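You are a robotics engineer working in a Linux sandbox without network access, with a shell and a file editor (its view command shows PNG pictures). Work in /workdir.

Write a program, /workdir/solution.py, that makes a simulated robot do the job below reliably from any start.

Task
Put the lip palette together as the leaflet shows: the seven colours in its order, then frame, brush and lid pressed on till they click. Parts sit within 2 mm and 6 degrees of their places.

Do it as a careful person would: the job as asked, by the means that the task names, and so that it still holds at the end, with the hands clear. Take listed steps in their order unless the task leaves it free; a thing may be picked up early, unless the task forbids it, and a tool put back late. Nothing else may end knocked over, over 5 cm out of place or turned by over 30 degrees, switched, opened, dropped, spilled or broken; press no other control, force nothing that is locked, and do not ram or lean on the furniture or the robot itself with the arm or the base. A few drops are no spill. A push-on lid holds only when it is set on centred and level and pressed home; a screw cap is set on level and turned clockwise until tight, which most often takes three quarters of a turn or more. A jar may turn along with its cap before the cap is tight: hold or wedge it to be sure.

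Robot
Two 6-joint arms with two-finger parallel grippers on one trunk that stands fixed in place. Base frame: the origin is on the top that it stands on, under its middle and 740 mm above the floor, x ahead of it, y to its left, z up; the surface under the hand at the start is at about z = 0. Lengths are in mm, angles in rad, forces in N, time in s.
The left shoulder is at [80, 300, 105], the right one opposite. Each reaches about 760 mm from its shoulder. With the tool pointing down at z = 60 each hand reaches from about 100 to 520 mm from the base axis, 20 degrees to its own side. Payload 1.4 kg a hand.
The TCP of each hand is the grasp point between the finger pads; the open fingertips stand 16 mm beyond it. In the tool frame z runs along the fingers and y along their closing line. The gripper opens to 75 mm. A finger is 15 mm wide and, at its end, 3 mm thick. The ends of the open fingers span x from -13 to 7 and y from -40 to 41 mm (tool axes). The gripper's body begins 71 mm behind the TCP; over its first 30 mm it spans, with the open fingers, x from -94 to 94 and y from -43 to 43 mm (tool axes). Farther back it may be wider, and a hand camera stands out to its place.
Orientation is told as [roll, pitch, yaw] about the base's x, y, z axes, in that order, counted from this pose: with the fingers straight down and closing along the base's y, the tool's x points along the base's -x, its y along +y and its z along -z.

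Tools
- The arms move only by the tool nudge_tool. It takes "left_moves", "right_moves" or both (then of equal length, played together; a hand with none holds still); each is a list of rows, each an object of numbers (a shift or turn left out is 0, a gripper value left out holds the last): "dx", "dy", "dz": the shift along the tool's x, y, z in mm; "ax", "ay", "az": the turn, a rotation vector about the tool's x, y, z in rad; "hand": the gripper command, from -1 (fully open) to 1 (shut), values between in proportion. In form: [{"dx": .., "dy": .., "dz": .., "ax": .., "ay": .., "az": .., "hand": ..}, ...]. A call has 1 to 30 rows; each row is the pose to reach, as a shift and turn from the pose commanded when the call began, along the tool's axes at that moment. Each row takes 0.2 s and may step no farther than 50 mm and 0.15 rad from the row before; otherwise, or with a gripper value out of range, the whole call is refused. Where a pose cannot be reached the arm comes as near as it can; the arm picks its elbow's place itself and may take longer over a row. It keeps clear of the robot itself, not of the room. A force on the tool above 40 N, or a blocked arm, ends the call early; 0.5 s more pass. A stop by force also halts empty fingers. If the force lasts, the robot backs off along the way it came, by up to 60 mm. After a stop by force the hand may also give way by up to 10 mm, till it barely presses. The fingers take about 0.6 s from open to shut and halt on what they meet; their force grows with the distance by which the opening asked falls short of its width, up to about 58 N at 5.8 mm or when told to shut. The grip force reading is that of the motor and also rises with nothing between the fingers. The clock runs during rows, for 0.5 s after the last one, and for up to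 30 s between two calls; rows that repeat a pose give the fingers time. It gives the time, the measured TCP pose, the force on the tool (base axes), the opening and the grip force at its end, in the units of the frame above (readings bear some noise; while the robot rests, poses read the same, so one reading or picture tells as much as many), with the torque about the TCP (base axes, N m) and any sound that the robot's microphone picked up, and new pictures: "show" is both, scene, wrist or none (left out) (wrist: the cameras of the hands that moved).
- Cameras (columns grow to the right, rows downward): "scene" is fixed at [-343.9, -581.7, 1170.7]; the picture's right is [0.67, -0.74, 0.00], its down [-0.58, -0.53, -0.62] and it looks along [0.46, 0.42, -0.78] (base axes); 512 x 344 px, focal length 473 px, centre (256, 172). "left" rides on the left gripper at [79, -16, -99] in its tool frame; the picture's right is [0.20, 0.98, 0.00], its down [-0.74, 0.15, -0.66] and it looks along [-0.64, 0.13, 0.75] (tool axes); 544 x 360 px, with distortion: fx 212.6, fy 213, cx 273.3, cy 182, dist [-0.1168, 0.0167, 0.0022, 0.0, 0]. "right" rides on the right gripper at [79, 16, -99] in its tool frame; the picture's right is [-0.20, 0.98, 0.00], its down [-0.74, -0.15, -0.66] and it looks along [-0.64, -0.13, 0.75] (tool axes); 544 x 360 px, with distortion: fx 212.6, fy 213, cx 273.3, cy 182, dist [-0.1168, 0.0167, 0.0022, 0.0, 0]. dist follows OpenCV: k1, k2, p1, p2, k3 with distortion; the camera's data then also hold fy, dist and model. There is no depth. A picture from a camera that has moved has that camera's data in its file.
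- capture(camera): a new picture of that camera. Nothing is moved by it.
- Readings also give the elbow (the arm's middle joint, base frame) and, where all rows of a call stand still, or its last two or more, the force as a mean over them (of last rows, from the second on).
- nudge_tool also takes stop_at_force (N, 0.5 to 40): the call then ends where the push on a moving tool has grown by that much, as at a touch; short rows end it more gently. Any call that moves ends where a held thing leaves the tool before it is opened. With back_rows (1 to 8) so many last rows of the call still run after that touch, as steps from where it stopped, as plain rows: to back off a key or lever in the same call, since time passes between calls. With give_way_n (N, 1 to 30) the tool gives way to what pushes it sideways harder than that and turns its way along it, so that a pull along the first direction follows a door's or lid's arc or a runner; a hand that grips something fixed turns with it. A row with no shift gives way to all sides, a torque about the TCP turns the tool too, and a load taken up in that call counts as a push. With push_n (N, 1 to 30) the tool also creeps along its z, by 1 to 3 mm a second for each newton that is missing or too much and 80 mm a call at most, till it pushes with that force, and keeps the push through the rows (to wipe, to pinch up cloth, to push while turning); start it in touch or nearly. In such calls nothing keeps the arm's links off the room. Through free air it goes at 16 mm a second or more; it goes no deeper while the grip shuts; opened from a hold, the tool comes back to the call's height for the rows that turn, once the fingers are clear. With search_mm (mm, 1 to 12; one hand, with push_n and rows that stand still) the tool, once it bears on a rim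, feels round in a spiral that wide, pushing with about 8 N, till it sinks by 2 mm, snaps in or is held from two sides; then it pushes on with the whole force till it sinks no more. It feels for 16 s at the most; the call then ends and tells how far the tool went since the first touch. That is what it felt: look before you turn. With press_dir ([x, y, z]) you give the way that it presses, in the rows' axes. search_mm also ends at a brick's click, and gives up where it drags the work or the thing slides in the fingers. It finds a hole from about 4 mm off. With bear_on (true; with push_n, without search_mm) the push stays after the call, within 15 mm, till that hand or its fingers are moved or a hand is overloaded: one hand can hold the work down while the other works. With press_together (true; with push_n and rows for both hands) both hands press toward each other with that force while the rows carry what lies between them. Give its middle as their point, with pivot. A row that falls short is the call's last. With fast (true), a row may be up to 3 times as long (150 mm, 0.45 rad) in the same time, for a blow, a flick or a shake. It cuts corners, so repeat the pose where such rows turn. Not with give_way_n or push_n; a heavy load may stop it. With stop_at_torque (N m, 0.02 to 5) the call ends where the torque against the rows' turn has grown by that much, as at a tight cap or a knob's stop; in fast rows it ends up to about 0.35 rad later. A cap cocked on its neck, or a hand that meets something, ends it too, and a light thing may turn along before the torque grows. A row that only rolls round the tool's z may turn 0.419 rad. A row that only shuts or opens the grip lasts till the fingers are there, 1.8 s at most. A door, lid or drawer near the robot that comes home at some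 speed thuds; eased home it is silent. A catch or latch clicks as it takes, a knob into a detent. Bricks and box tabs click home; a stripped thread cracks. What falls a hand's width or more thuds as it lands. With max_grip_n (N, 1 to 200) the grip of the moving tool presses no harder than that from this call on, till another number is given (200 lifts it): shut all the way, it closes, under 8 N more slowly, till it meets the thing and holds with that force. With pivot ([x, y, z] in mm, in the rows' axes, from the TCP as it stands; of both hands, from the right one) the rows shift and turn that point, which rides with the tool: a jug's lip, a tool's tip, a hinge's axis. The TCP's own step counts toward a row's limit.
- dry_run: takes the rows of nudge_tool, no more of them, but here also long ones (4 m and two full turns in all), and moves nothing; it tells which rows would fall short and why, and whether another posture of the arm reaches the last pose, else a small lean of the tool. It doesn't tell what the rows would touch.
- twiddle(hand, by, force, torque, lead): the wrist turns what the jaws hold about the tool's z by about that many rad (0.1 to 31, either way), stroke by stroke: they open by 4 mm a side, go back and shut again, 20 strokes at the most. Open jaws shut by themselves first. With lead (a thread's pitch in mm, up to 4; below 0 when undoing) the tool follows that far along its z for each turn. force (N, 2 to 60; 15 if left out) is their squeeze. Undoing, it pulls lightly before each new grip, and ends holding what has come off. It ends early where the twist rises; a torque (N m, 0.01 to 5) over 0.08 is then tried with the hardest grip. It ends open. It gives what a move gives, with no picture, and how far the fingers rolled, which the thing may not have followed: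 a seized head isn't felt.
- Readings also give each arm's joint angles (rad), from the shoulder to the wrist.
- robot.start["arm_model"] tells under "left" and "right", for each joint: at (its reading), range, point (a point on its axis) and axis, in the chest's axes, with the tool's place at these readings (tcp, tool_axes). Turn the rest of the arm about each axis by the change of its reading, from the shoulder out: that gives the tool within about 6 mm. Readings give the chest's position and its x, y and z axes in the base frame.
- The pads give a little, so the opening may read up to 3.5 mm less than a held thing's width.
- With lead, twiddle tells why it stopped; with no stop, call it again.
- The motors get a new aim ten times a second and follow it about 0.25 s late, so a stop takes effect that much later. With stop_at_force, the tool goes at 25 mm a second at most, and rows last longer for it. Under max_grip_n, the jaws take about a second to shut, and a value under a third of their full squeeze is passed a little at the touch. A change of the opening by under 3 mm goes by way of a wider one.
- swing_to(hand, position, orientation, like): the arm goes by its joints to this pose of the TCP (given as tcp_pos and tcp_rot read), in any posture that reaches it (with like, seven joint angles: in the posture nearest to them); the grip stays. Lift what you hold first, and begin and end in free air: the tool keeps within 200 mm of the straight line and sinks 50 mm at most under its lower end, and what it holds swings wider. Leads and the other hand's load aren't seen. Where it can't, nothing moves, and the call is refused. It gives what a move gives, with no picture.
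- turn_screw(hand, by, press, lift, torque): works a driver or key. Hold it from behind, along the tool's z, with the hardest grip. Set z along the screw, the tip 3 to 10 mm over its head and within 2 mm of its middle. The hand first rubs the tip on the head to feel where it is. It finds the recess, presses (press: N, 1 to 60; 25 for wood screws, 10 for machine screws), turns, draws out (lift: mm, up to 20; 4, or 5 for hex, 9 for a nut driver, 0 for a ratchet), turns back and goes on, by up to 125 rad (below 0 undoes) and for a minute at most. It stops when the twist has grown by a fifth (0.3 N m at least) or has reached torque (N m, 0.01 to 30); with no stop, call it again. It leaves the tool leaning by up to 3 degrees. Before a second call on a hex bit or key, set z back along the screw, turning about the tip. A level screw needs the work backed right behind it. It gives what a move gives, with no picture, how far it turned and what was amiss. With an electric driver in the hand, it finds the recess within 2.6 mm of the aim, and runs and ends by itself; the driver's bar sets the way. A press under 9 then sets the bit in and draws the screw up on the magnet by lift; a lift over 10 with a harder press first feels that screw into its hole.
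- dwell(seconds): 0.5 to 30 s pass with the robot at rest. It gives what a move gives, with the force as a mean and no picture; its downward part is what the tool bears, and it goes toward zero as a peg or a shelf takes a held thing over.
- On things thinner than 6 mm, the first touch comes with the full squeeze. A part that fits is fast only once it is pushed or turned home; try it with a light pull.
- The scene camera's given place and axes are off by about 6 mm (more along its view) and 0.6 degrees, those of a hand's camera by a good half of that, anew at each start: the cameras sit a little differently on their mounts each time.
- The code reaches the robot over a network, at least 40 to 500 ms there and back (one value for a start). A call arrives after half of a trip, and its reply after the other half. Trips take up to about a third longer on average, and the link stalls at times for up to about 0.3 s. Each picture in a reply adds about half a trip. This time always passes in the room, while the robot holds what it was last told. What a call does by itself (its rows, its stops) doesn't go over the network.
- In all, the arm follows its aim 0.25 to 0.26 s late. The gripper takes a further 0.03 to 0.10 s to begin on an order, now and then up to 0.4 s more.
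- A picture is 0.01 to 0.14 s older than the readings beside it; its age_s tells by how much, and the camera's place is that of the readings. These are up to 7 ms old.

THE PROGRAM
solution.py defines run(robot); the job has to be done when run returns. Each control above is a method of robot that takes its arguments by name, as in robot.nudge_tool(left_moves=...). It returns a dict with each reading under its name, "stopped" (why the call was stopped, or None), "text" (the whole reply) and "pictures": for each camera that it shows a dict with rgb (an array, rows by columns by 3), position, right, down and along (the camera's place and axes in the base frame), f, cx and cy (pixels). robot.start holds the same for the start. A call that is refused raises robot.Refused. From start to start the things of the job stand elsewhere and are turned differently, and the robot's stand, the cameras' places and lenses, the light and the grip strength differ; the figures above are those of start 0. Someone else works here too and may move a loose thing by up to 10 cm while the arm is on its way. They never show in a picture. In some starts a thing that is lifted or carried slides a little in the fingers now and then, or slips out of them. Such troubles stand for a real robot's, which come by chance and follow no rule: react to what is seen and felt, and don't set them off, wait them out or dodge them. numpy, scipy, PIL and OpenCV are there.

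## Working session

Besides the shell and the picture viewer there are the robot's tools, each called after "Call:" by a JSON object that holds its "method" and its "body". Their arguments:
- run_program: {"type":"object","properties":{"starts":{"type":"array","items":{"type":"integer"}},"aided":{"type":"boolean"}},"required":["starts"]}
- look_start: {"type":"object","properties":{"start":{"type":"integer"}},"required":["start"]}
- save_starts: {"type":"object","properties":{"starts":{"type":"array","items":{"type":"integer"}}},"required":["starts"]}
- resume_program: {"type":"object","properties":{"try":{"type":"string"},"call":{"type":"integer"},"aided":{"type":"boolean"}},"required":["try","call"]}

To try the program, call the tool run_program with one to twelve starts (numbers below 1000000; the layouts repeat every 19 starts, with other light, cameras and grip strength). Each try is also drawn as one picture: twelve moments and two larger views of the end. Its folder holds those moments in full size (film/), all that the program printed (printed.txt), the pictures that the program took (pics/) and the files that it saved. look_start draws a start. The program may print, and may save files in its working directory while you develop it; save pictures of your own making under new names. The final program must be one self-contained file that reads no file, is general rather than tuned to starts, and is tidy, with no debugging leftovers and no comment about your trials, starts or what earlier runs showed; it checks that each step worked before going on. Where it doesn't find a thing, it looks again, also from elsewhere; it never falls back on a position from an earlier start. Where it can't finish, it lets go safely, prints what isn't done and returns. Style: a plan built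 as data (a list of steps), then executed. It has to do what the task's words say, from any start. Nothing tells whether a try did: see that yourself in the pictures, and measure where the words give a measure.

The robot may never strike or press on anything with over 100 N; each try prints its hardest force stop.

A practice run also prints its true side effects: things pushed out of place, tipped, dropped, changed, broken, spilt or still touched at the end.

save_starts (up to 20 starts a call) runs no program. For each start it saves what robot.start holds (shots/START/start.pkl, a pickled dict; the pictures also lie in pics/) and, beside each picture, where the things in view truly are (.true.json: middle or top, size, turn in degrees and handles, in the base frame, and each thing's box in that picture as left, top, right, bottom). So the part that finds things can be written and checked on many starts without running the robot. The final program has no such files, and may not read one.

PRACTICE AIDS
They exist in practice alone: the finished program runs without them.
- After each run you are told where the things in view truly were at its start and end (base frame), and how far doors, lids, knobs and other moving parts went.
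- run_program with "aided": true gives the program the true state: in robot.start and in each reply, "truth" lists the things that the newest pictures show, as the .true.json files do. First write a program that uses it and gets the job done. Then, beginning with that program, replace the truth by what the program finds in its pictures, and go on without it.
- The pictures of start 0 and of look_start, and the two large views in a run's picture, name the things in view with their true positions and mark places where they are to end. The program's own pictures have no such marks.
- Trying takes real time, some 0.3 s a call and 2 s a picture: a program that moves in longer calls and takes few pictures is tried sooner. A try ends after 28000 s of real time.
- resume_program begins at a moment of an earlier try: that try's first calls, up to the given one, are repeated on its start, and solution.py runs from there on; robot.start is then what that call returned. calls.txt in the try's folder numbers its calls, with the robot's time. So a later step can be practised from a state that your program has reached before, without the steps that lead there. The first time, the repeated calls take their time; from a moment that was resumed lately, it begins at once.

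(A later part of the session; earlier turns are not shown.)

```bash
cd /workdir && cat src/50_plan.py src/55_eyes.py
```

```text
# ---------------------------------------------------------------- grips and ways

Grip = namedtuple("Grip", "tool opening cost")
Take = namedtuple("Take", "cost arm grip goal")
# How high over a part's foot the fingertips may end, how far off its middle they may take it, and
# how much wider than the part they open. The first of each is best; the others serve where room is short.
TIP_HEIGHTS = {"frame": (3, 6), "lid": (4, 11), "brush": (-3,), **dict.fromkeys(COLOURS, (5.3,))}
OFFSETS_ALONG = {"frame": (22, 60, 90), "lid": (22, 60, 90), "brush": (0, -45, 45), **dict.fromkeys(COLOURS, (0,))}
FINGER_ROOMS = (15, 7)
LEANS = (0, -0.12, 0.12, -0.24, 0.24, -0.36, 0.36, -0.5, 0.48, 0.6)
FINGER_END = np.array([[6.5, 0, 15.5], [-5, 0, 15.5]])
REGRIP_COST, MAKESHIFT_COST = 5.0, 4.0
NEAR_BODY = 210


def grips(thing, seating=False):
    """Ways to hold a part, or only those that seat it best: the tool's pose in the part's axes."""
    every_way = thing.name in COLOURS and not seating
    choices = [values[:1 if seating else None]
               for values in (TIP_HEIGHTS[thing.name], OFFSETS_ALONG[thing.name], FINGER_ROOMS)]
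    for chosen, quarter, twist, lean in product(product(*choices), range(0, 4, 1 if every_way else 2),
                                                (0, -0.25, 0.25, -0.5, 0.5) if every_way else (0,), LEANS):
        (tip, offset, room), tool = chosen, tool_pose(0, 0, 0, 0, lean)
        ends = apply(tool, FINGER_END)
        tool[:3, 3] = (-offset - ends[:, 0].mean(), 0, tip - ends[:, 2].min())
        tool = flat(yaw=quarter * np.pi / 2 + twist) @ tool
        makeshifts = sum(value != values[0] for value, values in zip(chosen, choices))
        yield Grip(tool, min(2 * np.abs(tool[:2, 1]) @ thing.shape.half + room, 75),
                   (lean / 0.3) ** 2 + 10 * abs(twist) + MAKESHIFT_COST * makeshifts)


def can_seat(thing, tool):
    """Whether a tool at this pose in a part's axes holds it squarely across and near its middle."""
    return abs(tool[1, 1]) > 0.99 and abs(tool[0, 3]) < OFFSETS_ALONG[thing.name][0] + 20


def hand_points(arm, opening):
    finger = np.r_[list(product((6.5, 0, -6), (0, 3), [15.5])), np.linspace((-10, 2, 11), (-57, 3, -44), 12),
                   np.linspace((6.5, 4, 9), (6.5, 8, -12), 4), [[6.5, 16, -33], [6.5, 25, -54]]]
    finger = finger + (0, opening / 2, 0)
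    body = chain(product(np.linspace(-94, 6, 6), np.linspace(-43, 43, 5), [-71]),
                 product((-94, -76), np.linspace(-30, 30, 5), [-52]),
                 product((60, 94), arm.camera_side * np.array([-5, 37]), (-75, -120)),
                 product((-90, 0), (-45, 45), (-110, -160, -230)))
    return np.r_[finger, finger * (1, -1, 1), list(body)]


def foot_points(shape):
    xs, ys = (np.linspace(-half, half, int(half / 7) + 2) for half in shape.half)
    return np.array(list(product(xs, ys, [shape.bulk[0][0][2]])))


def clearances(world, frames, points, ignore=()):
    """For each of the frames, how far its points keep from the table, the robot and the things."""
    spots = np.einsum("nij,pj->npi", frames[:, :3, :3], points) + frames[:, None, :3, 3]
    gaps = np.minimum(spots[..., 2] + 5, np.linalg.norm(spots[..., :2], axis=-1) - 62)
    for arm in set(world.slots) - set(ignore):
        away = spots - (*arm.points[0, :2], 0)
        column = np.maximum(np.linalg.norm(away[..., :2], axis=-1) - 40, away[..., 2] - 150)
        gaps = np.minimum(gaps, np.minimum(column, box_distance(away, (-36, -100, 0), (36, 100, 5))))
    for thing in set(world.known()) - set(ignore):
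        if thing.parent not in ignore:
            inside, bulk = apply(inverse(world.where(thing)), spots), np.array(thing.shape.bulk)
            near = ((inside > bulk.min((0, 1)) - 10) & (inside < bulk.max((0, 1)) + 10)).all(-1)
            for low, high in bulk:
                gaps[near] = np.minimum(gaps[near], box_distance(inside[near], low, high))
    return gaps.min(1)


def reach_costs(world, arm, tools, least=0.04):
    """What it costs the arm to come down to these tool poses; infinite where it cannot."""
    ways = (tools, raised(tools, 12), tools @ flat(z=-18))
    slack = np.min([arm.slack(world.joints_for(arm, frames)) for frames in ways], 0)
    return np.where(slack > least, 3 * np.clip(1 - slack / 0.25, 0, 1) ** 2, np.inf)


def tool_costs(world, arm, tools, opening, ignore, least=0.04):
    """What reach and crowding cost at these tool poses, with the fingers that far apart."""
    costs = reach_costs(world, arm, tools, least)
    hopeful = costs < np.inf
    if hopeful.any():
        gaps = clearances(world, tools[hopeful], hand_points(arm, opening), ignore)
        costs[hopeful] += np.where(gaps > -2, 4 * np.clip(1 - gaps / 5, 0, None) ** 2, np.inf)
    return costs


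def seat_costs(world, thing, arm, grip, goals):
    """What it costs to bring a part, held so, to each of these poses in the case."""
    if not can_seat(thing, grip.tool):
        return np.full(len(goals), np.inf)
    return grip.cost + tool_costs(world, arm, goals @ grip.tool, grip.opening, (thing, world.things["case"]))


def seating_takes(world, thing, goals):
    """All ways to hold a part over its goals, the cheapest first."""
    options = [Take(cost, arm, grip, goal) for arm, grip in product(world.slots, grips(thing, True))
               for goal, cost in zip(goals, seat_costs(world, thing, arm, grip, goals)) if cost < np.inf]
    return sorted(options, key=lambda take: take.cost)


def takes(world, thing, goals):
    """All ways to take a part up, the cheapest first. Those without a goal need a new grip later."""
    start, options = world.where(thing)[None], []
    regrip = REGRIP_COST + min((take.cost for take in seating_takes(world, thing, goals)), default=np.inf)
    for arm, grip in product(world.slots, grips(thing)):
        cost = grip.cost + tool_costs(world, arm, start @ grip.tool, grip.opening, (thing,))[0]
        cost += sum(4 * np.exp(-(np.linalg.norm(step_between(grip.tool, tool)[3:]) / 0.3) ** 2)
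                    for other, tool in thing.failed_grips if other is arm)
        if cost < np.inf:
            ends = [*zip(seat_costs(world, thing, arm, grip, goals), goals), (regrip, None)]
            options += [Take(cost + end, arm, grip, goal) for end, goal in ends if end < np.inf]
    return sorted(options, key=lambda take: take.cost)


def onward_costs(world, thing, spots, goals):
    """What it will cost to bring a part from each of these spots to one of its goals."""
    costs = np.full(len(spots), 30.0)
    for take in seating_takes(world, thing, goals):
        hopeful = costs > take.cost + take.grip.cost
        there = tool_costs(world, take.arm, spots[hopeful] @ take.grip.tool, take.grip.opening, (thing,))
        costs[hopeful] = np.minimum(costs[hopeful], take.cost + take.grip.cost + there)
    return costs


def from_body(world, frames):
    """The level vectors to the frames from the nearest of the trunk and the arms' bases."""
    ways = frames[..., None, :2, 3] - np.array([(0, 0)] + [arm.points[0, :2] for arm in world.slots])
    nearest = np.linalg.norm(ways, axis=-1).argmin(-1)
    return np.take_along_axis(ways, nearest[..., None, None], -2)[..., 0, :]


def body_distance(world, frames):
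    return np.linalg.norm(from_body(world, frames), axis=-1)


def outward(world, frame, distance):
    return flat(*distance * unit(from_body(world, frame))) @ frame


def outside(world, frame):
    """The frame moved as far from the robot's body as the hand needs to turn freely."""
    for _ in range(4):
        frame = outward(world, frame, max(0, NEAR_BODY - body_distance(world, frame)))
    return frame


def free_spots(world, thing):
    """Poses on the bare table or a tray's floor with room for the part and the fingers round it."""
    trays = [inverse(world.where(tray)) for tray in world.known() if tray.name in TRAYS]
    spots = []
    for x, y in product(range(140, 461, 40), range(-440, 441, 40)):
        on_tray = any(np.abs(apply(back, (x, y, 0))[:2]).max() < 120 for back in trays)
        height = TRAY_FLOOR * on_tray - thing.shape.bulk[0][0][2]
        spots += [flat(x, y, height, yaw) for yaw in np.arange(8) * np.pi / 8]
    points = foot_points(thing.shape)
    points[:, :2] *= 1 + 16 / thing.shape.half
    spots = np.array(spots)
    spots = spots[(clearances(world, spots, points, (thing,)) > 3.5) & (body_distance(world, spots) > 170)]
    return np.r_[spots, spots @ flat(yaw=np.pi)]
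# ---------------------------------------------------------------- finding things

Sighting = namedtuple("Sighting", "worth view fit frame")
WORK_AREA = (40, -520), (560, 760)
SEARCH_SLACK = np.diag([0.7, 0.7, 0.7, 0.003, 0.003, 0.003]) ** 2
BRUSH_HEIGHTS = (3.7, 14.0)
LEVEL = 0.002
IN_HANDS_SHADE = 165
PAN_TOP = grid(np.linspace(-6, 6, 5), np.linspace(-10, 10, 7), 14)
# How far a held thing may creep between two pictures, and how far it may slide.
CREEP, SLIDE = (0.1, 0.1, 0.6, 0, 0.005, 0), (4, 0.8, 5, 0.02, 0.1, 0.02)
PAN_SLIDE = (0.6, 0.6, 5, 0.01, 0.01, 0.01)


def convincing(fit, least=0.45):
    return fit is not None and fit.count >= 14 and fit.quality >= least and fit.merit >= 3


def beats(rival, fit):
    return fit is None or rival.merit > 1.15 * fit.merit + 3


def top_costs(view, frame):
    """How badly a pan's top matches each colour, or None if it does not show."""
    colours, shown = view.colours(frame, PAN_TOP)
    return colour_costs(np.median(colours[shown], 0)) if shown.sum() >= 6 else None


def off_colour(view, thing, fit):
    """How much the colour of what was fitted speaks against its being this thing."""
    if thing.parent is not None:
        return 0
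    if thing.shape.reddish is not None:
        colours, shown = view.colours(fit.pose, thing.shape.reddish)
        return 30 * (shown.sum() > 3 and np.median(colours[shown][:, 1]) < 0.45)
    if thing.name not in COLOURS or np.linalg.norm(fit.pose[:3, 3]) < IN_HANDS_SHADE:
        return 0
    costs = top_costs(view, fit.pose)
    return costs[thing.name] + 3 * (costs[thing.name] - min(costs.values())) if costs else 10


def shows_pan(view, frame, colour):
    """Whether the top of a pan of that colour shows at a pose given in the camera's axes."""
    colours, shown = view.colours(frame, PAN_TOP)
    if shown.mean() < 0.8 or np.linalg.norm(frame[:3, 3]) > 300:
        return False
    costs = top_costs(view, frame)
    return (colours[shown][:, 1] > 0.42).mean() > 0.85 and costs[colour] < min(min(costs.values()) + 2, 30)


class Eyes:
    """Turns pictures into knowledge of the world."""

    def __init__(self, world):
        self.world, self.calibrated = world, set()

    def take(self, arm, picture):
        """Makes a View; an arm's first one also tells how its camera sits toward its fingers."""
        view, world = View(picture, arm, arm.joints, arm.width), self.world
        if arm not in self.calibrated:
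            hand = world.tool(arm, arm.joints)
            guess, _, covariance = world.expect(view, hand)
            fit = view.locate(finger_shape(arm.camera_side, arm.width), guess, covariance)
            if convincing(fit):
                world.take_in(view, hand, fit)
                self.calibrated.add(arm)
        view.hide_gripper(world.expect(view, world.tool(arm, arm.joints))[0])
        return view

    def camera(self, view):
        self.world.moved(view.arm, view.joints)
        return self.world.camera(view.arm, view.joints)[0]

    def fit(self, view, thing, slack=SEARCH_SLACK):
        """Fits a thing round where it is believed to be. Gives the Fit and how unexpected it is."""
        world = self.world
        guess, _, covariance = world.expect(view, world.place(thing))
        if np.linalg.norm(guess[:3, 3]) > 270 + thing.shape.half.max():
            return None, np.inf
        shape = thing.shape.in_hand if thing.parent else thing.shape
        fit = view.locate(shape, guess, covariance + slack, world.blockers(view, thing))
        if not convincing(fit, 0.35) or off_colour(view, thing, fit) > 25:
            return fit, np.inf
        miss = step_between(guess, fit.pose) + fit.step
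        return fit, miss @ np.linalg.solve(covariance + fit.covariance, miss)

    def track(self, view, thing):
        """The thing's Fit if the picture bears out where it is believed to be, else None."""
        fit, surprise = self.fit(view, thing)
        if surprise >= 25 and fit is not None and fit.count >= 14:
            view.missed.add(thing)
        return fit if surprise < 25 else None

    def follow(self, view, things):
        self.camera(view)
        for thing in things:
            fit = None if thing in view.seen else self.track(view, thing)
            if fit is not None:
                self.accept(view, thing, fit)

    def accept(self, view, thing, fit):
        self.world.take_in(view, self.world.place(thing), fit)
        view.seen.add(thing)
        view.missed.discard(thing)

    def footing(self, thing, frame):
        """The height of a thing that lies at this place, and how unsure its height and tilt are."""
        height, level = 0.0, True
        foot = apply(frame, foot_points(thing.shape) * (0.8, 0.8, 1))
        for other in self.world.known() if thing.name not in TRAYS + ("leaflet",) else ():
            if other is not thing and other.name in TRAYS + ("case",):
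                spots = apply(inverse(self.world.where(other)), foot)[:, :2]
                over = (np.abs(spots) < other.shape.half).all(1)
                tops = [high[2] - 2 for low, high in other.shape.bulk if box_distance(spots, low[:2], high[:2]).min() < 0]
                if tops:
                    height = max(height, TRAY_FLOOR if other.name in TRAYS else max(tops))
                    level = level and other.name in TRAYS and over.all()
        if thing.name == "brush":
            return height + np.mean(BRUSH_HEIGHTS), 6.0, LEVEL if level else 0.06
        return (height, 0.4, LEVEL) if level else (height, 5.0, 0.1)

    def lies_level(self, thing):
        return self.footing(thing, self.world.where(thing))[2] == LEVEL

    def possible(self, view, thing, near, frame):
        """Whether the thing may lie there: in the work area, near its old place, not where another is."""
        point = frame[:2, 3]
        if (point < WORK_AREA[0]).any() or (point > WORK_AREA[1]).any():
            return False
        away = None if near is None else np.linalg.norm(point - near[:2])
        if near is not None and away > 160:
            return False
        for other in set(self.world.known()) - view.missed - {thing}:
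            on_tray = (other.name in TRAYS) != (thing.name in TRAYS) and thing.name != "leaflet"
            on_case = other.name == "case" and near is not None and away < 45
            if not (on_tray or on_case or other.parent):
                relative = inverse(frame) @ self.world.where(other)
                if thing.shape.covers(relative) or other.shape.covers(inverse(relative)):
                    return False
        return True

    def try_place(self, view, thing, frame):
        """Fits the thing at a place that this very picture suggested."""
        world = self.world
        height, unsure, tilt = self.footing(thing, frame)
        eye = self.camera(view)[:3, 3]
        frame = pose(frame[:3, :3], eye + (frame[:3, 3] - eye) * (height - eye[2]) / (frame[2, 3] - eye[2]))
        guess, _, covariance = world.expect(view, (frame, np.zeros((6, world.size))))
        ray, kept = inverse(guess)[:3, 3], np.diag([0.0, 0, 0, 1, 1, 0])
        kept[:3, 2] = ray / ray[2]
        covariance = kept @ (covariance + np.diag([0, 0, unsure, tilt, tilt, 0]) ** 2) @ kept.T
        along = 3 + thing.shape.half / 25
        covariance += np.diag([*along, 0.3, 0.002, 0.002, thing.shape.yaw_doubt]) ** 2
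        fit = view.locate(thing.shape, guess, covariance, world.blockers(view, thing))
        if not convincing(fit, thing.shape.least):
            return None
        level = np.linalg.inv(np.linalg.inv(fit.covariance)[np.ix_((0, 1, 5), (0, 1, 5))])
        return fit if np.sqrt(np.diag(level)[:2].max()) < 2.2 + 3 * thing.shape.noise[0] else None

    def search(self, views, thing, near=None):
        """The best sighting of the thing in these pictures, or None."""
        height, sightings = {"brush": 12, "frame": 3, "lid": 3}.get(thing.name, 0), []
        found = [lead for view in views for lead in leads(view, self.camera(view), thing, height,
                                                          partial(self.possible, view, thing, near))]
        found.sort(key=lambda lead: -lead.score)
        for lead, mistake in product(found[:3 + len(views) // 3], thing.shape.mistakes):
            fit = self.try_place(lead.view, thing, lead.frame @ mistake)
            if fit is not None and off_colour(lead.view, thing, fit) < 18:
                sightings.append(Sighting(fit.merit - off_colour(lead.view, thing, fit), lead.view, fit,
                                          self.camera(lead.view) @ fit.pose))

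        def backing(one):
            alike = [other for other in sightings if np.linalg.norm((other.frame - one.frame)[:2, 3]) < 9]
            views = {other.view: max(other.worth, 0) for other in sorted(alike, key=lambda other: other.worth)}
            return one.worth + sum(worth for view, worth in views.items() if view is not one.view) / 2

        return max(sightings, key=backing, default=None)

    def adopt(self, thing, sighting):
        """Believes a sighting, whatever was known of the thing before."""
        frame = self.camera(sighting.view) @ sighting.fit.pose
        height, unsure, tilt = self.footing(thing, frame)
        self.world.put(thing, flat(*frame[:2, 3], height, yaw_of(frame)), (60, 60, unsure, tilt, tilt, 0.5))
        self.accept(sighting.view, thing, sighting.fit)

    def discover(self, views, things, near=None, plainly=False):
        """Searches the pictures for those of the things whose places are not known."""
        for thing in things:
            sighting = self.search(views, thing, near) if thing.pose is None else None
            if sighting is not None and sighting.fit.quality >= thing.shape.least + plainly * thing.shape.margin:
                self.adopt(thing, sighting)
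                for view in views:
                    self.follow(view, [thing])

    def sort_pans(self, views):
        """Deals the colours out anew among the pans, as suits all the pictures best."""
        pans, names = [self.world.things[name] for name in COLOURS], list(COLOURS)
        totals = -np.eye(len(pans))
        for view, (pan, total) in product(views, zip(pans, totals)):
            fit = pan.pose is not None and self.try_place(view, pan, self.world.where(pan))
            if costs := fit and top_costs(view, fit.pose):
                total += np.minimum(list(costs.values()), 30)
        for pan, column in zip(pans, linear_sum_assignment(totals)[1]):
            pan.name, self.world.things[names[column]] = names[column], pan

    def confirm(self, view, thing):
        """Whether a lying thing shows in the picture, where it was or, having been moved, nearby."""
        fit, rival = self.track(view, thing), None
        if fit is None or self.lies_level(thing):
            rival = self.search([view], thing, self.world.where(thing)[:3, 3])
        if rival is not None and beats(rival.fit, fit):
            self.adopt(thing, rival)
        elif fit is not None:
            self.accept(view, thing, fit)
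        return thing in view.seen

    def follow_held(self, view, thing):
        """Takes in how a held thing sits in the fingers; it may have slid."""
        self.camera(view)
        self.world.loosen(thing, CREEP)
        slide = np.array(PAN_SLIDE if thing.name in COLOURS else SLIDE)
        fit, surprise = self.fit(view, thing)
        rival, rival_surprise = self.fit(view, thing, np.diag(slide) ** 2 + SEARCH_SLACK)
        if rival_surprise < np.inf and (surprise == np.inf or beats(rival, fit)):
            fit, surprise = rival, rival_surprise
        if surprise < np.inf:
            self.world.loosen(thing, slide * (surprise > 9))
            self.accept(view, thing, fit)
```

```bash
cd /workdir && cat src/60_rig.py
```

```text
# ---------------------------------------------------------------- moving and looking

# A fading shake of the joints, in senses that hardly move the tool, lets them settle despite friction.
SHAKE = np.array([1, 1, -1.2, 1, 1, 1]) / 1000
PARK = (210, 590, 130, 1.57, 0)


class Trouble(Exception):
    """Something did not go as planned; the step has to look and plan again."""


class Unreachable(Trouble):
    """The arm has no way to a pose, and has not moved."""


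def require(condition, complaint, kind=Trouble):
    if not condition:
        raise kind(complaint)


def shaken(path):
    sizes = [11] * len(path) + [12, 10, 8, 6, 0]
    return [joints + SHAKE * size * (-1) ** i
            for i, (joints, size) in enumerate(zip(path + path[-1:] * 5, sizes))]


def joint_line(start, end):
    return list(np.linspace(start, end, 2 + int(np.abs(end - start).max() / 0.06))[1:])


def mirrored(arm, x, y, z, yaw, pitch):
    return tool_pose(x, arm.side * y, z, arm.side * yaw, pitch)


def carried(tool):
    """Where the tool goes to lift a part from that pose."""
    return backed(raised(tool, 8), 18)


class Rig:
    """Moves the arms through the world as it is known, and keeps that knowledge up to date."""

    def __init__(self, robot):
        self.robot = robot
        self.arms = [Arm(robot.start, name) for name in ("left", "right")]
        self.world = World(self.arms)
        self.eyes = Eyes(self.world)

    def tool(self, arm):
        return self.world.tool(arm, arm.joints)[0]

    def held(self, arm):
        return next((thing for thing in self.world.known() if thing.parent is arm), None)

    def note(self, arm, reply):
        arm.note(reply)
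        self.world.moved(arm, arm.joints)

    def play(self, arm, path, picture=False, **options):
        """Runs through the joint rows; if asked, gives the View from where they end."""
        if len(path) > 30:
            self.play(arm, path[:30], **options)
            return self.play(arm, path[30:], picture, **options)
        options[arm.name + "_moves"] = arm.rows(path)
        reply = self.robot.nudge_tool(**options, show="wrist" if picture else "none")
        self.note(arm, reply)
        arm.aim = path[-1]
        if reply["stopped"] or "short by" in reply["text"] or np.abs(arm.joints - arm.aim).max() > 0.2:
            arm.aim, arm.astray = arm.joints, True
            raise Trouble(f"the {arm.name} arm did not get there: {reply['stopped'] or 'out of reach'}")
        return self.eyes.take(arm, reply["pictures"][arm.name]) if picture else None

    def align(self, arm):
        """Makes the commanded pose known again, by commanding it outright."""
        frame = arm.forward(arm.aim)[0]
        angles = Rotation.from_matrix(frame[:3, :3] @ TOOL_DOWN).as_euler("xyz")
        with suppress(self.robot.Refused):
            self.note(arm, self.robot.swing_to(
                hand=arm.name, position=frame[:3, 3].tolist(), orientation=angles.tolist(),
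                like=np.insert(arm.aim, 2, 0).tolist()))
            arm.astray = False

    def reachable(self, arm, target):
        """Joint angles for the target, with the tool leaning outward as far as it has to."""
        axis = np.cross(unit(np.r_[target[:2, 3] - arm.points[0, :2], 0]), (0, 0, 1))
        for lean in np.arange(0, 0.5, 0.02):
            leaning = pose(turn(lean * axis) @ target[:3, :3], target[:3, 3])
            joints = self.world.joints_for(arm, leaning)
            if arm.slack(joints) > 0.02:
                return joints
        raise Unreachable(f"the {arm.name} arm cannot reach {target[:3, 3].round()}")

    def allows(self, arm, tool, spare=8):
        """Whether the robot's own body leaves the arm room to work at that tool pose, and some to spare."""
        if body_distance(self.world, tool) > NEAR_BODY:
            return True
        self.make_room(arm)
        tools = [outward(self.world, frame, -spare) for frame in (backed(tool, 45), tool, carried(tool))]
        with suppress(Unreachable, self.robot.Refused):
            lead = np.linspace(arm.aim, self.reachable(arm, outside(self.world, tools[0])), 12)
            path = [*lead, *(self.reachable(arm, frame) for frame in tools)]
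            answer = self.robot.dry_run(**{arm.name + "_moves": arm.rows(path)})["text"]
            return all(int(row) <= len(lead) for row in re.findall(r"\d+", answer.split("(")[0]))
        return False

    def line(self, arm, target, stride=20):
        start = self.world.tool(arm, arm.aim)[0]
        step = step_between(start, target)
        count = 1 + int(max(np.linalg.norm(step[:3]) / stride, np.linalg.norm(step[3:]) / 0.08))
        return [self.reachable(arm, shifted(start, step * (i + 1) / count)) for i in range(count)]

    def move(self, arm, target, picture=False, stride=10):
        """Goes straight to the target and settles there."""
        return self.play(arm, shaken(self.line(arm, target, stride)), picture)

    def grip(self, arm, opening, **options):
        arm.opening = opening
        self.play(arm, [arm.aim] * (4 if opening else 8), **options)

    def travel(self, arm, target, picture=False):
        """Lifts, crosses the table as low as is safe, and comes down to the target."""
        self.make_room(arm)
        return self.cross(arm, target, picture)

    def make_room(self, arm):
        for other in self.arms:
            if other is not arm and not other.parked:
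                self.park(other)

    def park(self, arm):
        self.cross(arm, mirrored(arm, *PARK))
        arm.parked = True

    def way(self, arm, target):
        """The joint rows from over the tool's place to the target that keep best clear; None if none does."""
        thing, start = self.held(arm), self.world.tool(arm, arm.aim)[0]
        points = hand_points(arm, arm.width if thing else 75)
        points = np.r_[points, apply(thing.pose, foot_points(thing.shape))] if thing else points

        def lifted(frame, height):
            return raised(frame, max(0, height - apply(frame, points)[:, 2].min()))

        best, widest, ends = None, -2, (start, outside(self.world, start), outside(self.world, target), target)
        for height, radius in product((30, 42, 60, 90), (None, 320, 250)):
            with suppress(Unreachable):
                stops = [self.reachable(arm, lifted(frame, height)) for frame in ends]
                if radius:
                    middle = self.world.tool(arm, np.mean(stops[1:3], 0))[0]
                    middle[:2, 3] = arm.points[0, :2] + radius * unit(middle[:2, 3] - arm.points[0, :2])
                    stops.insert(2, self.reachable(arm, lifted(middle, height)))
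                path = stops[:1] + sum(map(joint_line, stops, stops[1:]), [])
                frames = np.array([self.world.tool(arm, joints)[0] for joints in path])
                gap = clearances(self.world, frames, points, (arm,)).min()
                if gap > widest:
                    best, widest = path + joint_line(path[-1], self.reachable(arm, target)), gap
            if widest >= 9:
                break
        return best

    def cross(self, arm, target, picture=False):
        path = self.way(arm, target)
        require(path, f"the {arm.name} arm has no free way to {target[:3, 3].round()}", Unreachable)
        rise, arm.parked = self.line(arm, self.world.tool(arm, path[0])[0]), False
        if arm.astray:
            self.play(arm, rise)
            self.align(arm)
            rise = []
        return self.play(arm, rise + path[1:-1] + shaken(path[-1:]), picture)
```

```bash
cd /workdir && cat src/70_job.py
```

```text
# ---------------------------------------------------------------- the job

# Places of the left tool (x, y, z, yaw, pitch) from which its camera takes in its half of the table.
TOUR = [(330, 280, 140, 0, 0), (330, 90, 130, -0.2, -0.25), (260, -10, 130, -1.4, 0), (260, 150, 140, -1.57, 0),
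        (260, 330, 140, -1.4, 0), (260, 470, 140, 1.4, 0), PARK]
SECOND_TOUR = [(250, 180, 135, -0.5, 0), (190, 100, 130, -1.9, 0), (340, 130, 125, -1.2, 0), (240, 300, 135, 0, 0),
               (330, 400, 130, 0.5, 0), (200, 380, 130, 1.7, 0), (200, 230, 130, -1.8, 0), (300, 540, 125, 1.1, 0),
               (150, 560, 130, 1.7, 0)]
COVER_SEATS = {"frame": flat(0, 0, 5)[None], "brush": either_way(0, -17.5, 24), "lid": either_way(0, 0, 15)}
# Where to try a part, in the case's axes, till it goes in.
TRIES = [(0, 0), (0, -2), (0, 2), (2.5, 0), (-2.5, 0)]
PRESSES = {"frame": 16, "brush": 9, "lid": 20}
ASIDES = np.array(list(product((0, -40, 40), (-67, 67))))
ATTEMPTS = 9
EMPTY_WIDTH = 3.0


def pan_seats(well):
    return either_way(well_x(well), WELL_Y, 5)


class Job(Rig):
    """The steps of the job. Each may be called again after a Trouble, and goes on from what it finds."""

    def __init__(self, robot):
        super().__init__(robot)
        self.things, self.case = self.world.things, self.world.things["case"]
        self.views, self.order, self.last_seen = [], None, {}
        self.filled, self.clicked = set(), set()

    def note(self, arm, reply):
        """Also listens for the click of a part over its seat, and for the pop of a catch that lets go."""
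        super().note(arm, reply)
        thing = self.held(arm)
        for sound in re.findall("snap|click|pop", reply.get("heard") or ""):
            if sound == "pop":
                self.clicked.discard("brush" if "brush" in self.clicked else "frame")
            elif thing and thing.name in COVER_SEATS and self.case.pose is not None:
                seat = self.world.where(self.case) @ COVER_SEATS[thing.name][0]
                if np.linalg.norm((self.world.where(thing) - seat)[:2, 3]) < 8:
                    self.clicked.add(thing.name)

    # ------------------------------------------------------------ looking

    def tour(self, places):
        return [(arm, mirrored(arm, *place)) for arm in self.arms for place in places
                if arm.side > 0 or place[1] < 450]

    def vantages(self, point):
        """Tool poses from which a hand camera has that point of the table in full view."""
        arms = sorted(self.arms, key=lambda arm: np.linalg.norm(point[:2] - arm.points[0, :2]))
        for arm, swing in product(arms, (0, 1.1, -1.1)):
            away = point[:2] - arm.points[0, :2]
            yaw = np.arctan2(away[1], away[0]) + swing
            away = away - 25 * np.array([np.cos(yaw), np.sin(yaw)])
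            if np.linalg.norm(away) < 560:
                spot = arm.points[0, :2] + unit(away) * np.clip(np.linalg.norm(away), 170, 350)
                yield arm, tool_pose(*spot, 120, yaw)

    def landmarks(self, view, *but):
        """Follows the things that lie about, which keeps the arm's errors known."""
        self.eyes.follow(view, [thing for thing in self.world.known()
                                if thing not in but and thing.parent is None])

    def glance(self, arm, target):
        """A picture from that tool pose, or None if the arm cannot get there."""
        try:
            view = self.travel(arm, target, True)
        except Unreachable:
            return None
        self.landmarks(view)
        return view

    def forget(self, thing):
        self.last_seen[thing] = self.world.where(thing)[:3, 3]
        thing.pose = thing.parent = None
        thing.failed_grips.clear()

    def seek(self, thing):
        """Looks for a thing whose place is not known: round its last place, then all over."""
        near = self.last_seen.get(thing)
        rounds = [(self.vantages(near), near)] if near is not None else []
        for places, centre in rounds + [(self.tour(SECOND_TOUR) + self.tour(TOUR), None)]:
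            views = []
            for place in places:
                if thing.pose is not None:
                    return
                if view := self.glance(*place):
                    self.eyes.discover([view], [thing], centre, plainly=True)
                    views.append(view)
            self.eyes.discover(views, [thing], centre)
        require(thing.pose is not None, f"the {thing.name} is nowhere to be seen")

    def sight(self, view, thing, *but):
        """Makes sure of a lying thing's place in a picture. Gives how far it has been moved."""
        before = self.world.where(thing)
        self.landmarks(view, thing, *but)
        if not self.eyes.confirm(view, thing):
            self.forget(thing)
            raise Trouble(f"the {thing.name} is not where it was")
        ends = [apply(frame, foot_points(thing.shape)[[0, -1]]) for frame in (before, self.world.where(thing))]
        return np.linalg.norm(ends[0] - ends[1], axis=1).max()

    # ------------------------------------------------------------ handling

    def holds(self, thing, spare=3):
        """Whether the fingers round a thing are as far apart as it is wide."""
        width = 2 * thing.shape.half[np.abs(thing.pose[1, :2]).argmax()]
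        return -spare / 1.5 < thing.parent.width + 1 - width < spare

    def check_hold(self, view, thing):
        require(view.width > EMPTY_WIDTH, f"the {thing.name} has left the fingers")
        self.eyes.follow_held(view, thing)

    def pick(self, thing, arm, grip):
        def above(height):
            return backed(self.world.where(thing) @ grip.tool, height)

        arm.opening = 75
        thing.failed_grips.append((arm, grip.tool))
        moved = self.sight(self.travel(arm, above(45), True), thing) > 20
        if not moved:
            arm.opening = grip.opening
            view = self.move(arm, above(min(thing.shape.height - TIP_HEIGHTS[thing.name][0] + 7, 18)), True)
            moved = self.sight(view, thing) > 12
        if moved:
            thing.failed_grips.clear()
            raise Trouble(f"the {thing.name} has been moved")
        self.move(arm, above(0), stride=4)
        require(self.tool(arm)[2, 3] < above(3.5)[2, 3], f"the fingers did not get down round the {thing.name}")
        self.grip(arm, 0, max_grip_n=25 if thing.name in COLOURS else 40)
        self.world.gripped(thing, arm)
        if not self.holds(thing, 9):
            self.world.hand_over(thing, None, (3, 3, 0, 0, 0, 0.1))
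            raise Trouble(f"the fingers did not take the {thing.name}")
        thing.failed_grips.clear()
        view = self.move(arm, carried(self.tool(arm)), True)
        self.check_hold(view, thing)
        self.landmarks(view)

    def let_go(self, arm):
        """Opens the fingers, lifts them clear, and gives the picture from there."""
        self.grip(arm, min(arm.width + 13, 75))
        return self.move(arm, raised(self.tool(arm), 28), True)

    def set_down(self, thing, spot):
        arm = thing.parent
        view = self.travel(arm, raised(spot @ inverse(thing.pose), 24), True)
        self.landmarks(view)
        self.check_hold(view, thing)
        self.move(arm, raised(spot @ inverse(thing.pose), -5), stride=3)
        self.world.hand_over(thing, None, (1.5, 1.5, 3, 0.1, 0.1, 0.04))
        self.world.rest(thing, spot[2, 3], 0.5)
        self.sight(self.let_go(arm), thing)

    def choose_take(self, thing, goals):
        start = self.world.where(thing)
        for spare, take in product((8, 0), takes(self.world, thing, goals)):
            places = [start] if take.goal is None else [start, take.goal]
            if all(self.allows(take.arm, place @ take.grip.tool, spare) for place in places):
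                return take
        self.forget(thing)
        raise Trouble(f"no hand can take the {thing.name}")

    def choose_goal(self, thing, goals, ignore=(), extra_costs=0):
        """The index of the best goal to which the arm can bring the thing that it holds, or None."""
        arm, tools = thing.parent, goals @ inverse(thing.pose)
        opening = min(arm.width + FINGER_ROOMS[0], 75)
        costs = tool_costs(self.world, arm, tools, opening, (thing, *ignore), 0.01) + extra_costs
        for index in np.argsort(costs)[:min((costs < np.inf).sum(), 40)]:
            if self.way(arm, raised(tools[index], 24)) and self.allows(arm, tools[index], 0):
                return index
        return None

    def fetch(self, thing, seats):
        """Gets the thing into a hand that can bring it to one of its seats, and gives that seat."""
        for _ in range(4):
            self.seek(self.case)
            fit_to_seat = True
            if thing.parent is None:
                self.seek(thing)
                take = self.choose_take(thing, self.world.where(self.case) @ seats)
                fit_to_seat = take.goal is not None and self.eyes.lies_level(thing)
                self.pick(thing, take.arm, take.grip)
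            fit_to_seat &= self.holds(thing) and can_seat(thing, inverse(thing.pose))
            if fit_to_seat and self.world.doubt(thing) < 1.5:
                index = self.choose_goal(thing, self.world.where(self.case) @ seats, [self.case])
                if index is not None:
                    return seats[index]
            self.put_aside(thing, seats)
        raise Trouble(f"the {thing.name} cannot be brought to the case")

    def put_aside(self, thing, seats=None):
        """Sets a held thing down on a free spot nearby; given its seats, on one that is handy for them."""
        spots = free_spots(self.world, thing)
        costs = np.linalg.norm(spots[:, :2, 3] - self.world.where(thing)[:2, 3], axis=1) / 300
        if seats is not None:
            costs += onward_costs(self.world, thing, spots, self.world.where(self.case) @ seats)
        index = self.choose_goal(thing, spots, (), costs)
        require(index is not None, f"there is no place to put the {thing.name} down")
        self.set_down(thing, spots[index])

    def over(self, thing, seat, height, x=0.0, y=0.0):
        """The tool pose that holds the thing so far over its seat, shifted along the case's axes."""
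        return self.world.where(self.case) @ flat(x, y, height) @ seat @ inverse(thing.pose)

    def over_seat(self, thing, seat):
        """How high the thing is over its seat."""
        return self.world.where(thing)[2, 3] - (self.world.where(self.case) @ seat)[2, 3]

    def aim(self, view, thing):
        """Takes in a picture of the case from the hand that holds the thing."""
        self.check_hold(view, thing)
        require(self.holds(thing), f"the {thing.name} sits badly in the fingers")
        require(self.sight(view, self.case) < 15, "the case has been moved")

    # ------------------------------------------------------------ steps

    def survey(self):
        """Finds all the things."""
        if not self.views:
            self.views = [self.eyes.take(arm, self.robot.start["pictures"][arm.name]) for arm in self.arms]
        self.views += filter(None, starmap(self.glance, self.tour(TOUR)))
        names = ("case", "frame", "leaflet", "brush", "lid", *COLOURS)
        self.eyes.discover(self.views, [self.things[name] for name in TRAYS + names])
        self.eyes.sort_pans(self.views)
        for arm in self.arms:
            self.world.moved(arm, arm.joints)
        for name in names:
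            self.seek(self.things[name])

    def read_leaflet(self):
        """Reads the order of the colours."""
        leaflet = self.things["leaflet"]
        drawing = apply(self.world.where(leaflet), (150, 30, 0))
        places = [(arm, tool_pose(*(drawing[:2] - (back, aside)), 115, np.arctan2(aside, back + 80), -0.25))
                  for (back, aside), arm in product(((190, 0), (220, 90), (220, -90), (250, 0)),
                                                    self.arms[::1 if drawing[1] > 0 else -1])]
        for view in chain(self.views, (self.glance(*place) for place in places)):
            if view is not None:
                self.order = read_order(view, self.world.expect(view, self.world.place(leaflet))[0] @ PAGE)
            if self.order:
                return
        self.forget(leaflet)
        self.seek(leaflet)
        raise Trouble("the leaflet is not legible")

    def lay(self, well):
        """Lays into a well the pan that the leaflet shows there."""
        pan, views = self.things[self.order[well]], []
        if well not in self.filled:
            arm = self.lower_into_well(pan, pan_seats(well))
            self.forget(pan)
            self.fill(self.filled | {well})
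            views.append(self.let_go(arm))
        self.check_wells({well}, views)

    def lower_into_well(self, pan, seats):
        """Lowers a pan till its height tells that it is in, and gives the arm that holds it."""
        seat = self.fetch(pan, seats)
        arm = pan.parent
        self.aim(self.travel(arm, self.over(pan, seat, 24), True), pan)
        for x, y in TRIES[:1] + TRIES:
            self.aim(self.move(arm, self.over(pan, seat, 9, x, y), True), pan)
            self.move(arm, self.over(pan, seat, -2.5, x, y), stride=3)
            if not -1.3 < self.over_seat(pan, seat) < 0.8:
                self.move(arm, self.over(pan, seat, -7, x, y), stride=3)
            if -3 < self.over_seat(pan, seat) < 2 and self.holds(pan):
                return arm
        self.put_aside(pan, seats)
        raise Trouble(f"the {pan.name} pan does not go into its well")

    def fill(self, wells):
        """From now on the pans in these wells count as part of the case."""
        self.filled, self.case.shape = wells, case_shape(wells)

    def check_wells(self, wells, views=()):
        """Makes sure that each of these wells shows its colour; one that does not counts as empty."""
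        self.seek(self.case)
        middle = apply(self.world.where(self.case), (well_x(np.mean(list(wells))), WELL_Y, 0))
        for view in chain(views, islice(filter(None, starmap(self.glance, self.vantages(middle))), 3)):
            if self.case not in view.seen:
                self.sight(view, self.case)
            case = self.world.expect(view, self.world.place(self.case))[0]
            wells = {well for well in wells if not shows_pan(view, case @ pan_seats(well)[0], self.order[well])}
            if not wells:
                return
        self.fill(self.filled - wells)
        raise Trouble(f"the {self.order[min(wells)]} pan does not sit in its well")

    def check_pans(self):
        """Looks the row of pans over before it is covered."""
        for well in sorted(set(range(7)) - self.filled):
            self.lay(well)
        self.check_wells(self.filled)

    def press_on(self, name):
        """Sets the frame, the brush or the lid on the case; from its click on it counts as part of it."""
        thing = self.things[name]
        if name not in self.clicked:
            self.press_home(thing)
        arm, self.case.shape = thing.parent, FRAMED_CASE
        self.world.loosen(self.case, (1.5, 1.5, 0, 0, 0, 0.01))
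        if arm is not None:
            self.forget(thing)
            self.move(arm, self.tool(arm))
            self.let_go(arm)
        require(name in self.clicked, f"the {name} has come loose again")

    def press_home(self, thing):
        """Takes aim from either side of the case in turn, and tries round that aim till the part clicks."""
        seats = COVER_SEATS[thing.name]
        seat, aside = self.fetch(thing, seats), (0, 0)
        for _ in range(2):
            heights = (26, 10)
            if thing.name != "brush":
                aside, heights = self.choose_aside(thing, seat, aside), (26, 20)
            self.aim(self.travel(thing.parent, self.over(thing, seat, heights[0], *aside), True), thing)
            self.aim(self.move(thing.parent, self.over(thing, seat, heights[1], *aside), True), thing)
            if any(self.press(thing, seat, heights[1], x, y) for x, y in TRIES):
                return
        self.put_aside(thing, seats)
        raise Trouble(f"the {thing.name} does not click home")

    def press(self, thing, seat, height, x, y):
        """Tries the part at that shift from its seat, and tells whether it has clicked."""
        arm = thing.parent
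        self.check_hold(self.move(arm, self.over(thing, seat, height, x, y), True), thing)
        seated = self.over(thing, seat, 0, x, y)
        (self.tamp if thing.name == "brush" else self.bear_down)(thing, seated)
        if thing.name not in self.clicked:
            self.move(arm, raised(seated, height))
        return thing.name in self.clicked

    def bear_down(self, thing, touching):
        """Presses harder and harder from that tool pose on, till the part clicks or should have."""
        arm = thing.parent
        unloaded = arm.force[2]
        for depth in (2, 7, 13, 19, 25, 32, 40, 48, 56):
            if thing.name in self.clicked or depth > 13 and arm.force[2] - unloaded > PRESSES[thing.name]:
                return
            self.move(arm, raised(touching, -depth), stride=3)

    def tamp(self, brush, seated):
        """Lets the brush settle in its clips, presses it with shut fingertips, and retakes it if loose.

        Pressed in the grip it could click in with one end high, and the lid would lever it out.
        """
        arm = brush.parent
        for height, opening in ((3.7, 22), (14, 0)):
            self.move(arm, raised(seated, height), stride=3)
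            self.grip(arm, opening)
        self.bear_down(brush, raised(seated, 7))
        for height, opening in ((14, 22), (0, 0)) if brush.name not in self.clicked else ():
            self.move(arm, raised(seated, height), stride=3)
            self.grip(arm, opening)

    def choose_aside(self, thing, seat, last):
        """Where beside its seat to hold a part that would hide the case; rather not on the last side."""
        goals = np.array([self.world.where(self.case) @ flat(x, y, 20) @ seat for x, y in ASIDES])
        crowded = clearances(self.world, goals, foot_points(thing.shape), (thing, self.case)) < 4
        costs = 10 * crowded + np.abs(ASIDES[:, 0]) / 10 + 8 * (ASIDES[:, 1] == last[1])
        index = self.choose_goal(thing, goals, [self.case], costs)
        require(index is not None, f"there is no room beside the case for the {thing.name}")
        return ASIDES[index]

    def withdraw(self):
        """Takes the hands clear."""
        for arm in self.arms:
            arm.opening = 75
            if not arm.parked:
                self.park(arm)

    def recover(self):
        """After a Trouble: notes what has left the fingers, and lifts the hands."""
        for arm in (arm for arm in self.arms if not arm.parked):
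            with suppress(Trouble):
                if self.held(arm) is not None:
                    self.grip(arm, 0)
            thing = self.held(arm)
            if thing is not None and (arm.width <= EMPTY_WIDTH or thing.name in self.clicked):
                self.forget(thing)
            with suppress(Trouble):
                if self.held(arm) is None and arm.width < 70:
                    self.grip(arm, max(arm.opening, min(arm.width + 14, 75)))
                if self.tool(arm)[2, 3] < 60:
                    self.play(arm, self.line(arm, backed(raised(self.tool(arm), 10), 25), 8))

    def give_up(self):
        for arm in self.arms:
            with suppress(Trouble):
                if self.held(arm) is not None:
                    self.put_aside(self.held(arm))
        with suppress(Trouble):
            self.withdraw()


PLAN = [("survey",), ("read_leaflet",), *(("lay", well) for well in range(7)), ("check_pans",),
        *(("press_on", name) for name in ("frame", "brush", "lid")), ("withdraw",)]


def carry_out(job, action, *arguments):
    for _ in range(ATTEMPTS):
        try:
            getattr(job, action)(*arguments)
            return True
        except Trouble as trouble:
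            print(f"{action}: {trouble}")
            job.recover()
    return False


def run(robot):
    job = Job(robot)
    for index, step in enumerate(PLAN):
        if not carry_out(job, *step):
            job.give_up()
            print("Not done:", ", ".join(" ".join(map(str, step)) for step in PLAN[index:]))
            return
    loose = " and ".join(sorted(set(COVER_SEATS) - job.clicked))
    print(f"Not done: a catch has let go, likely of the {loose}" if loose else "The palette is put together.")
```

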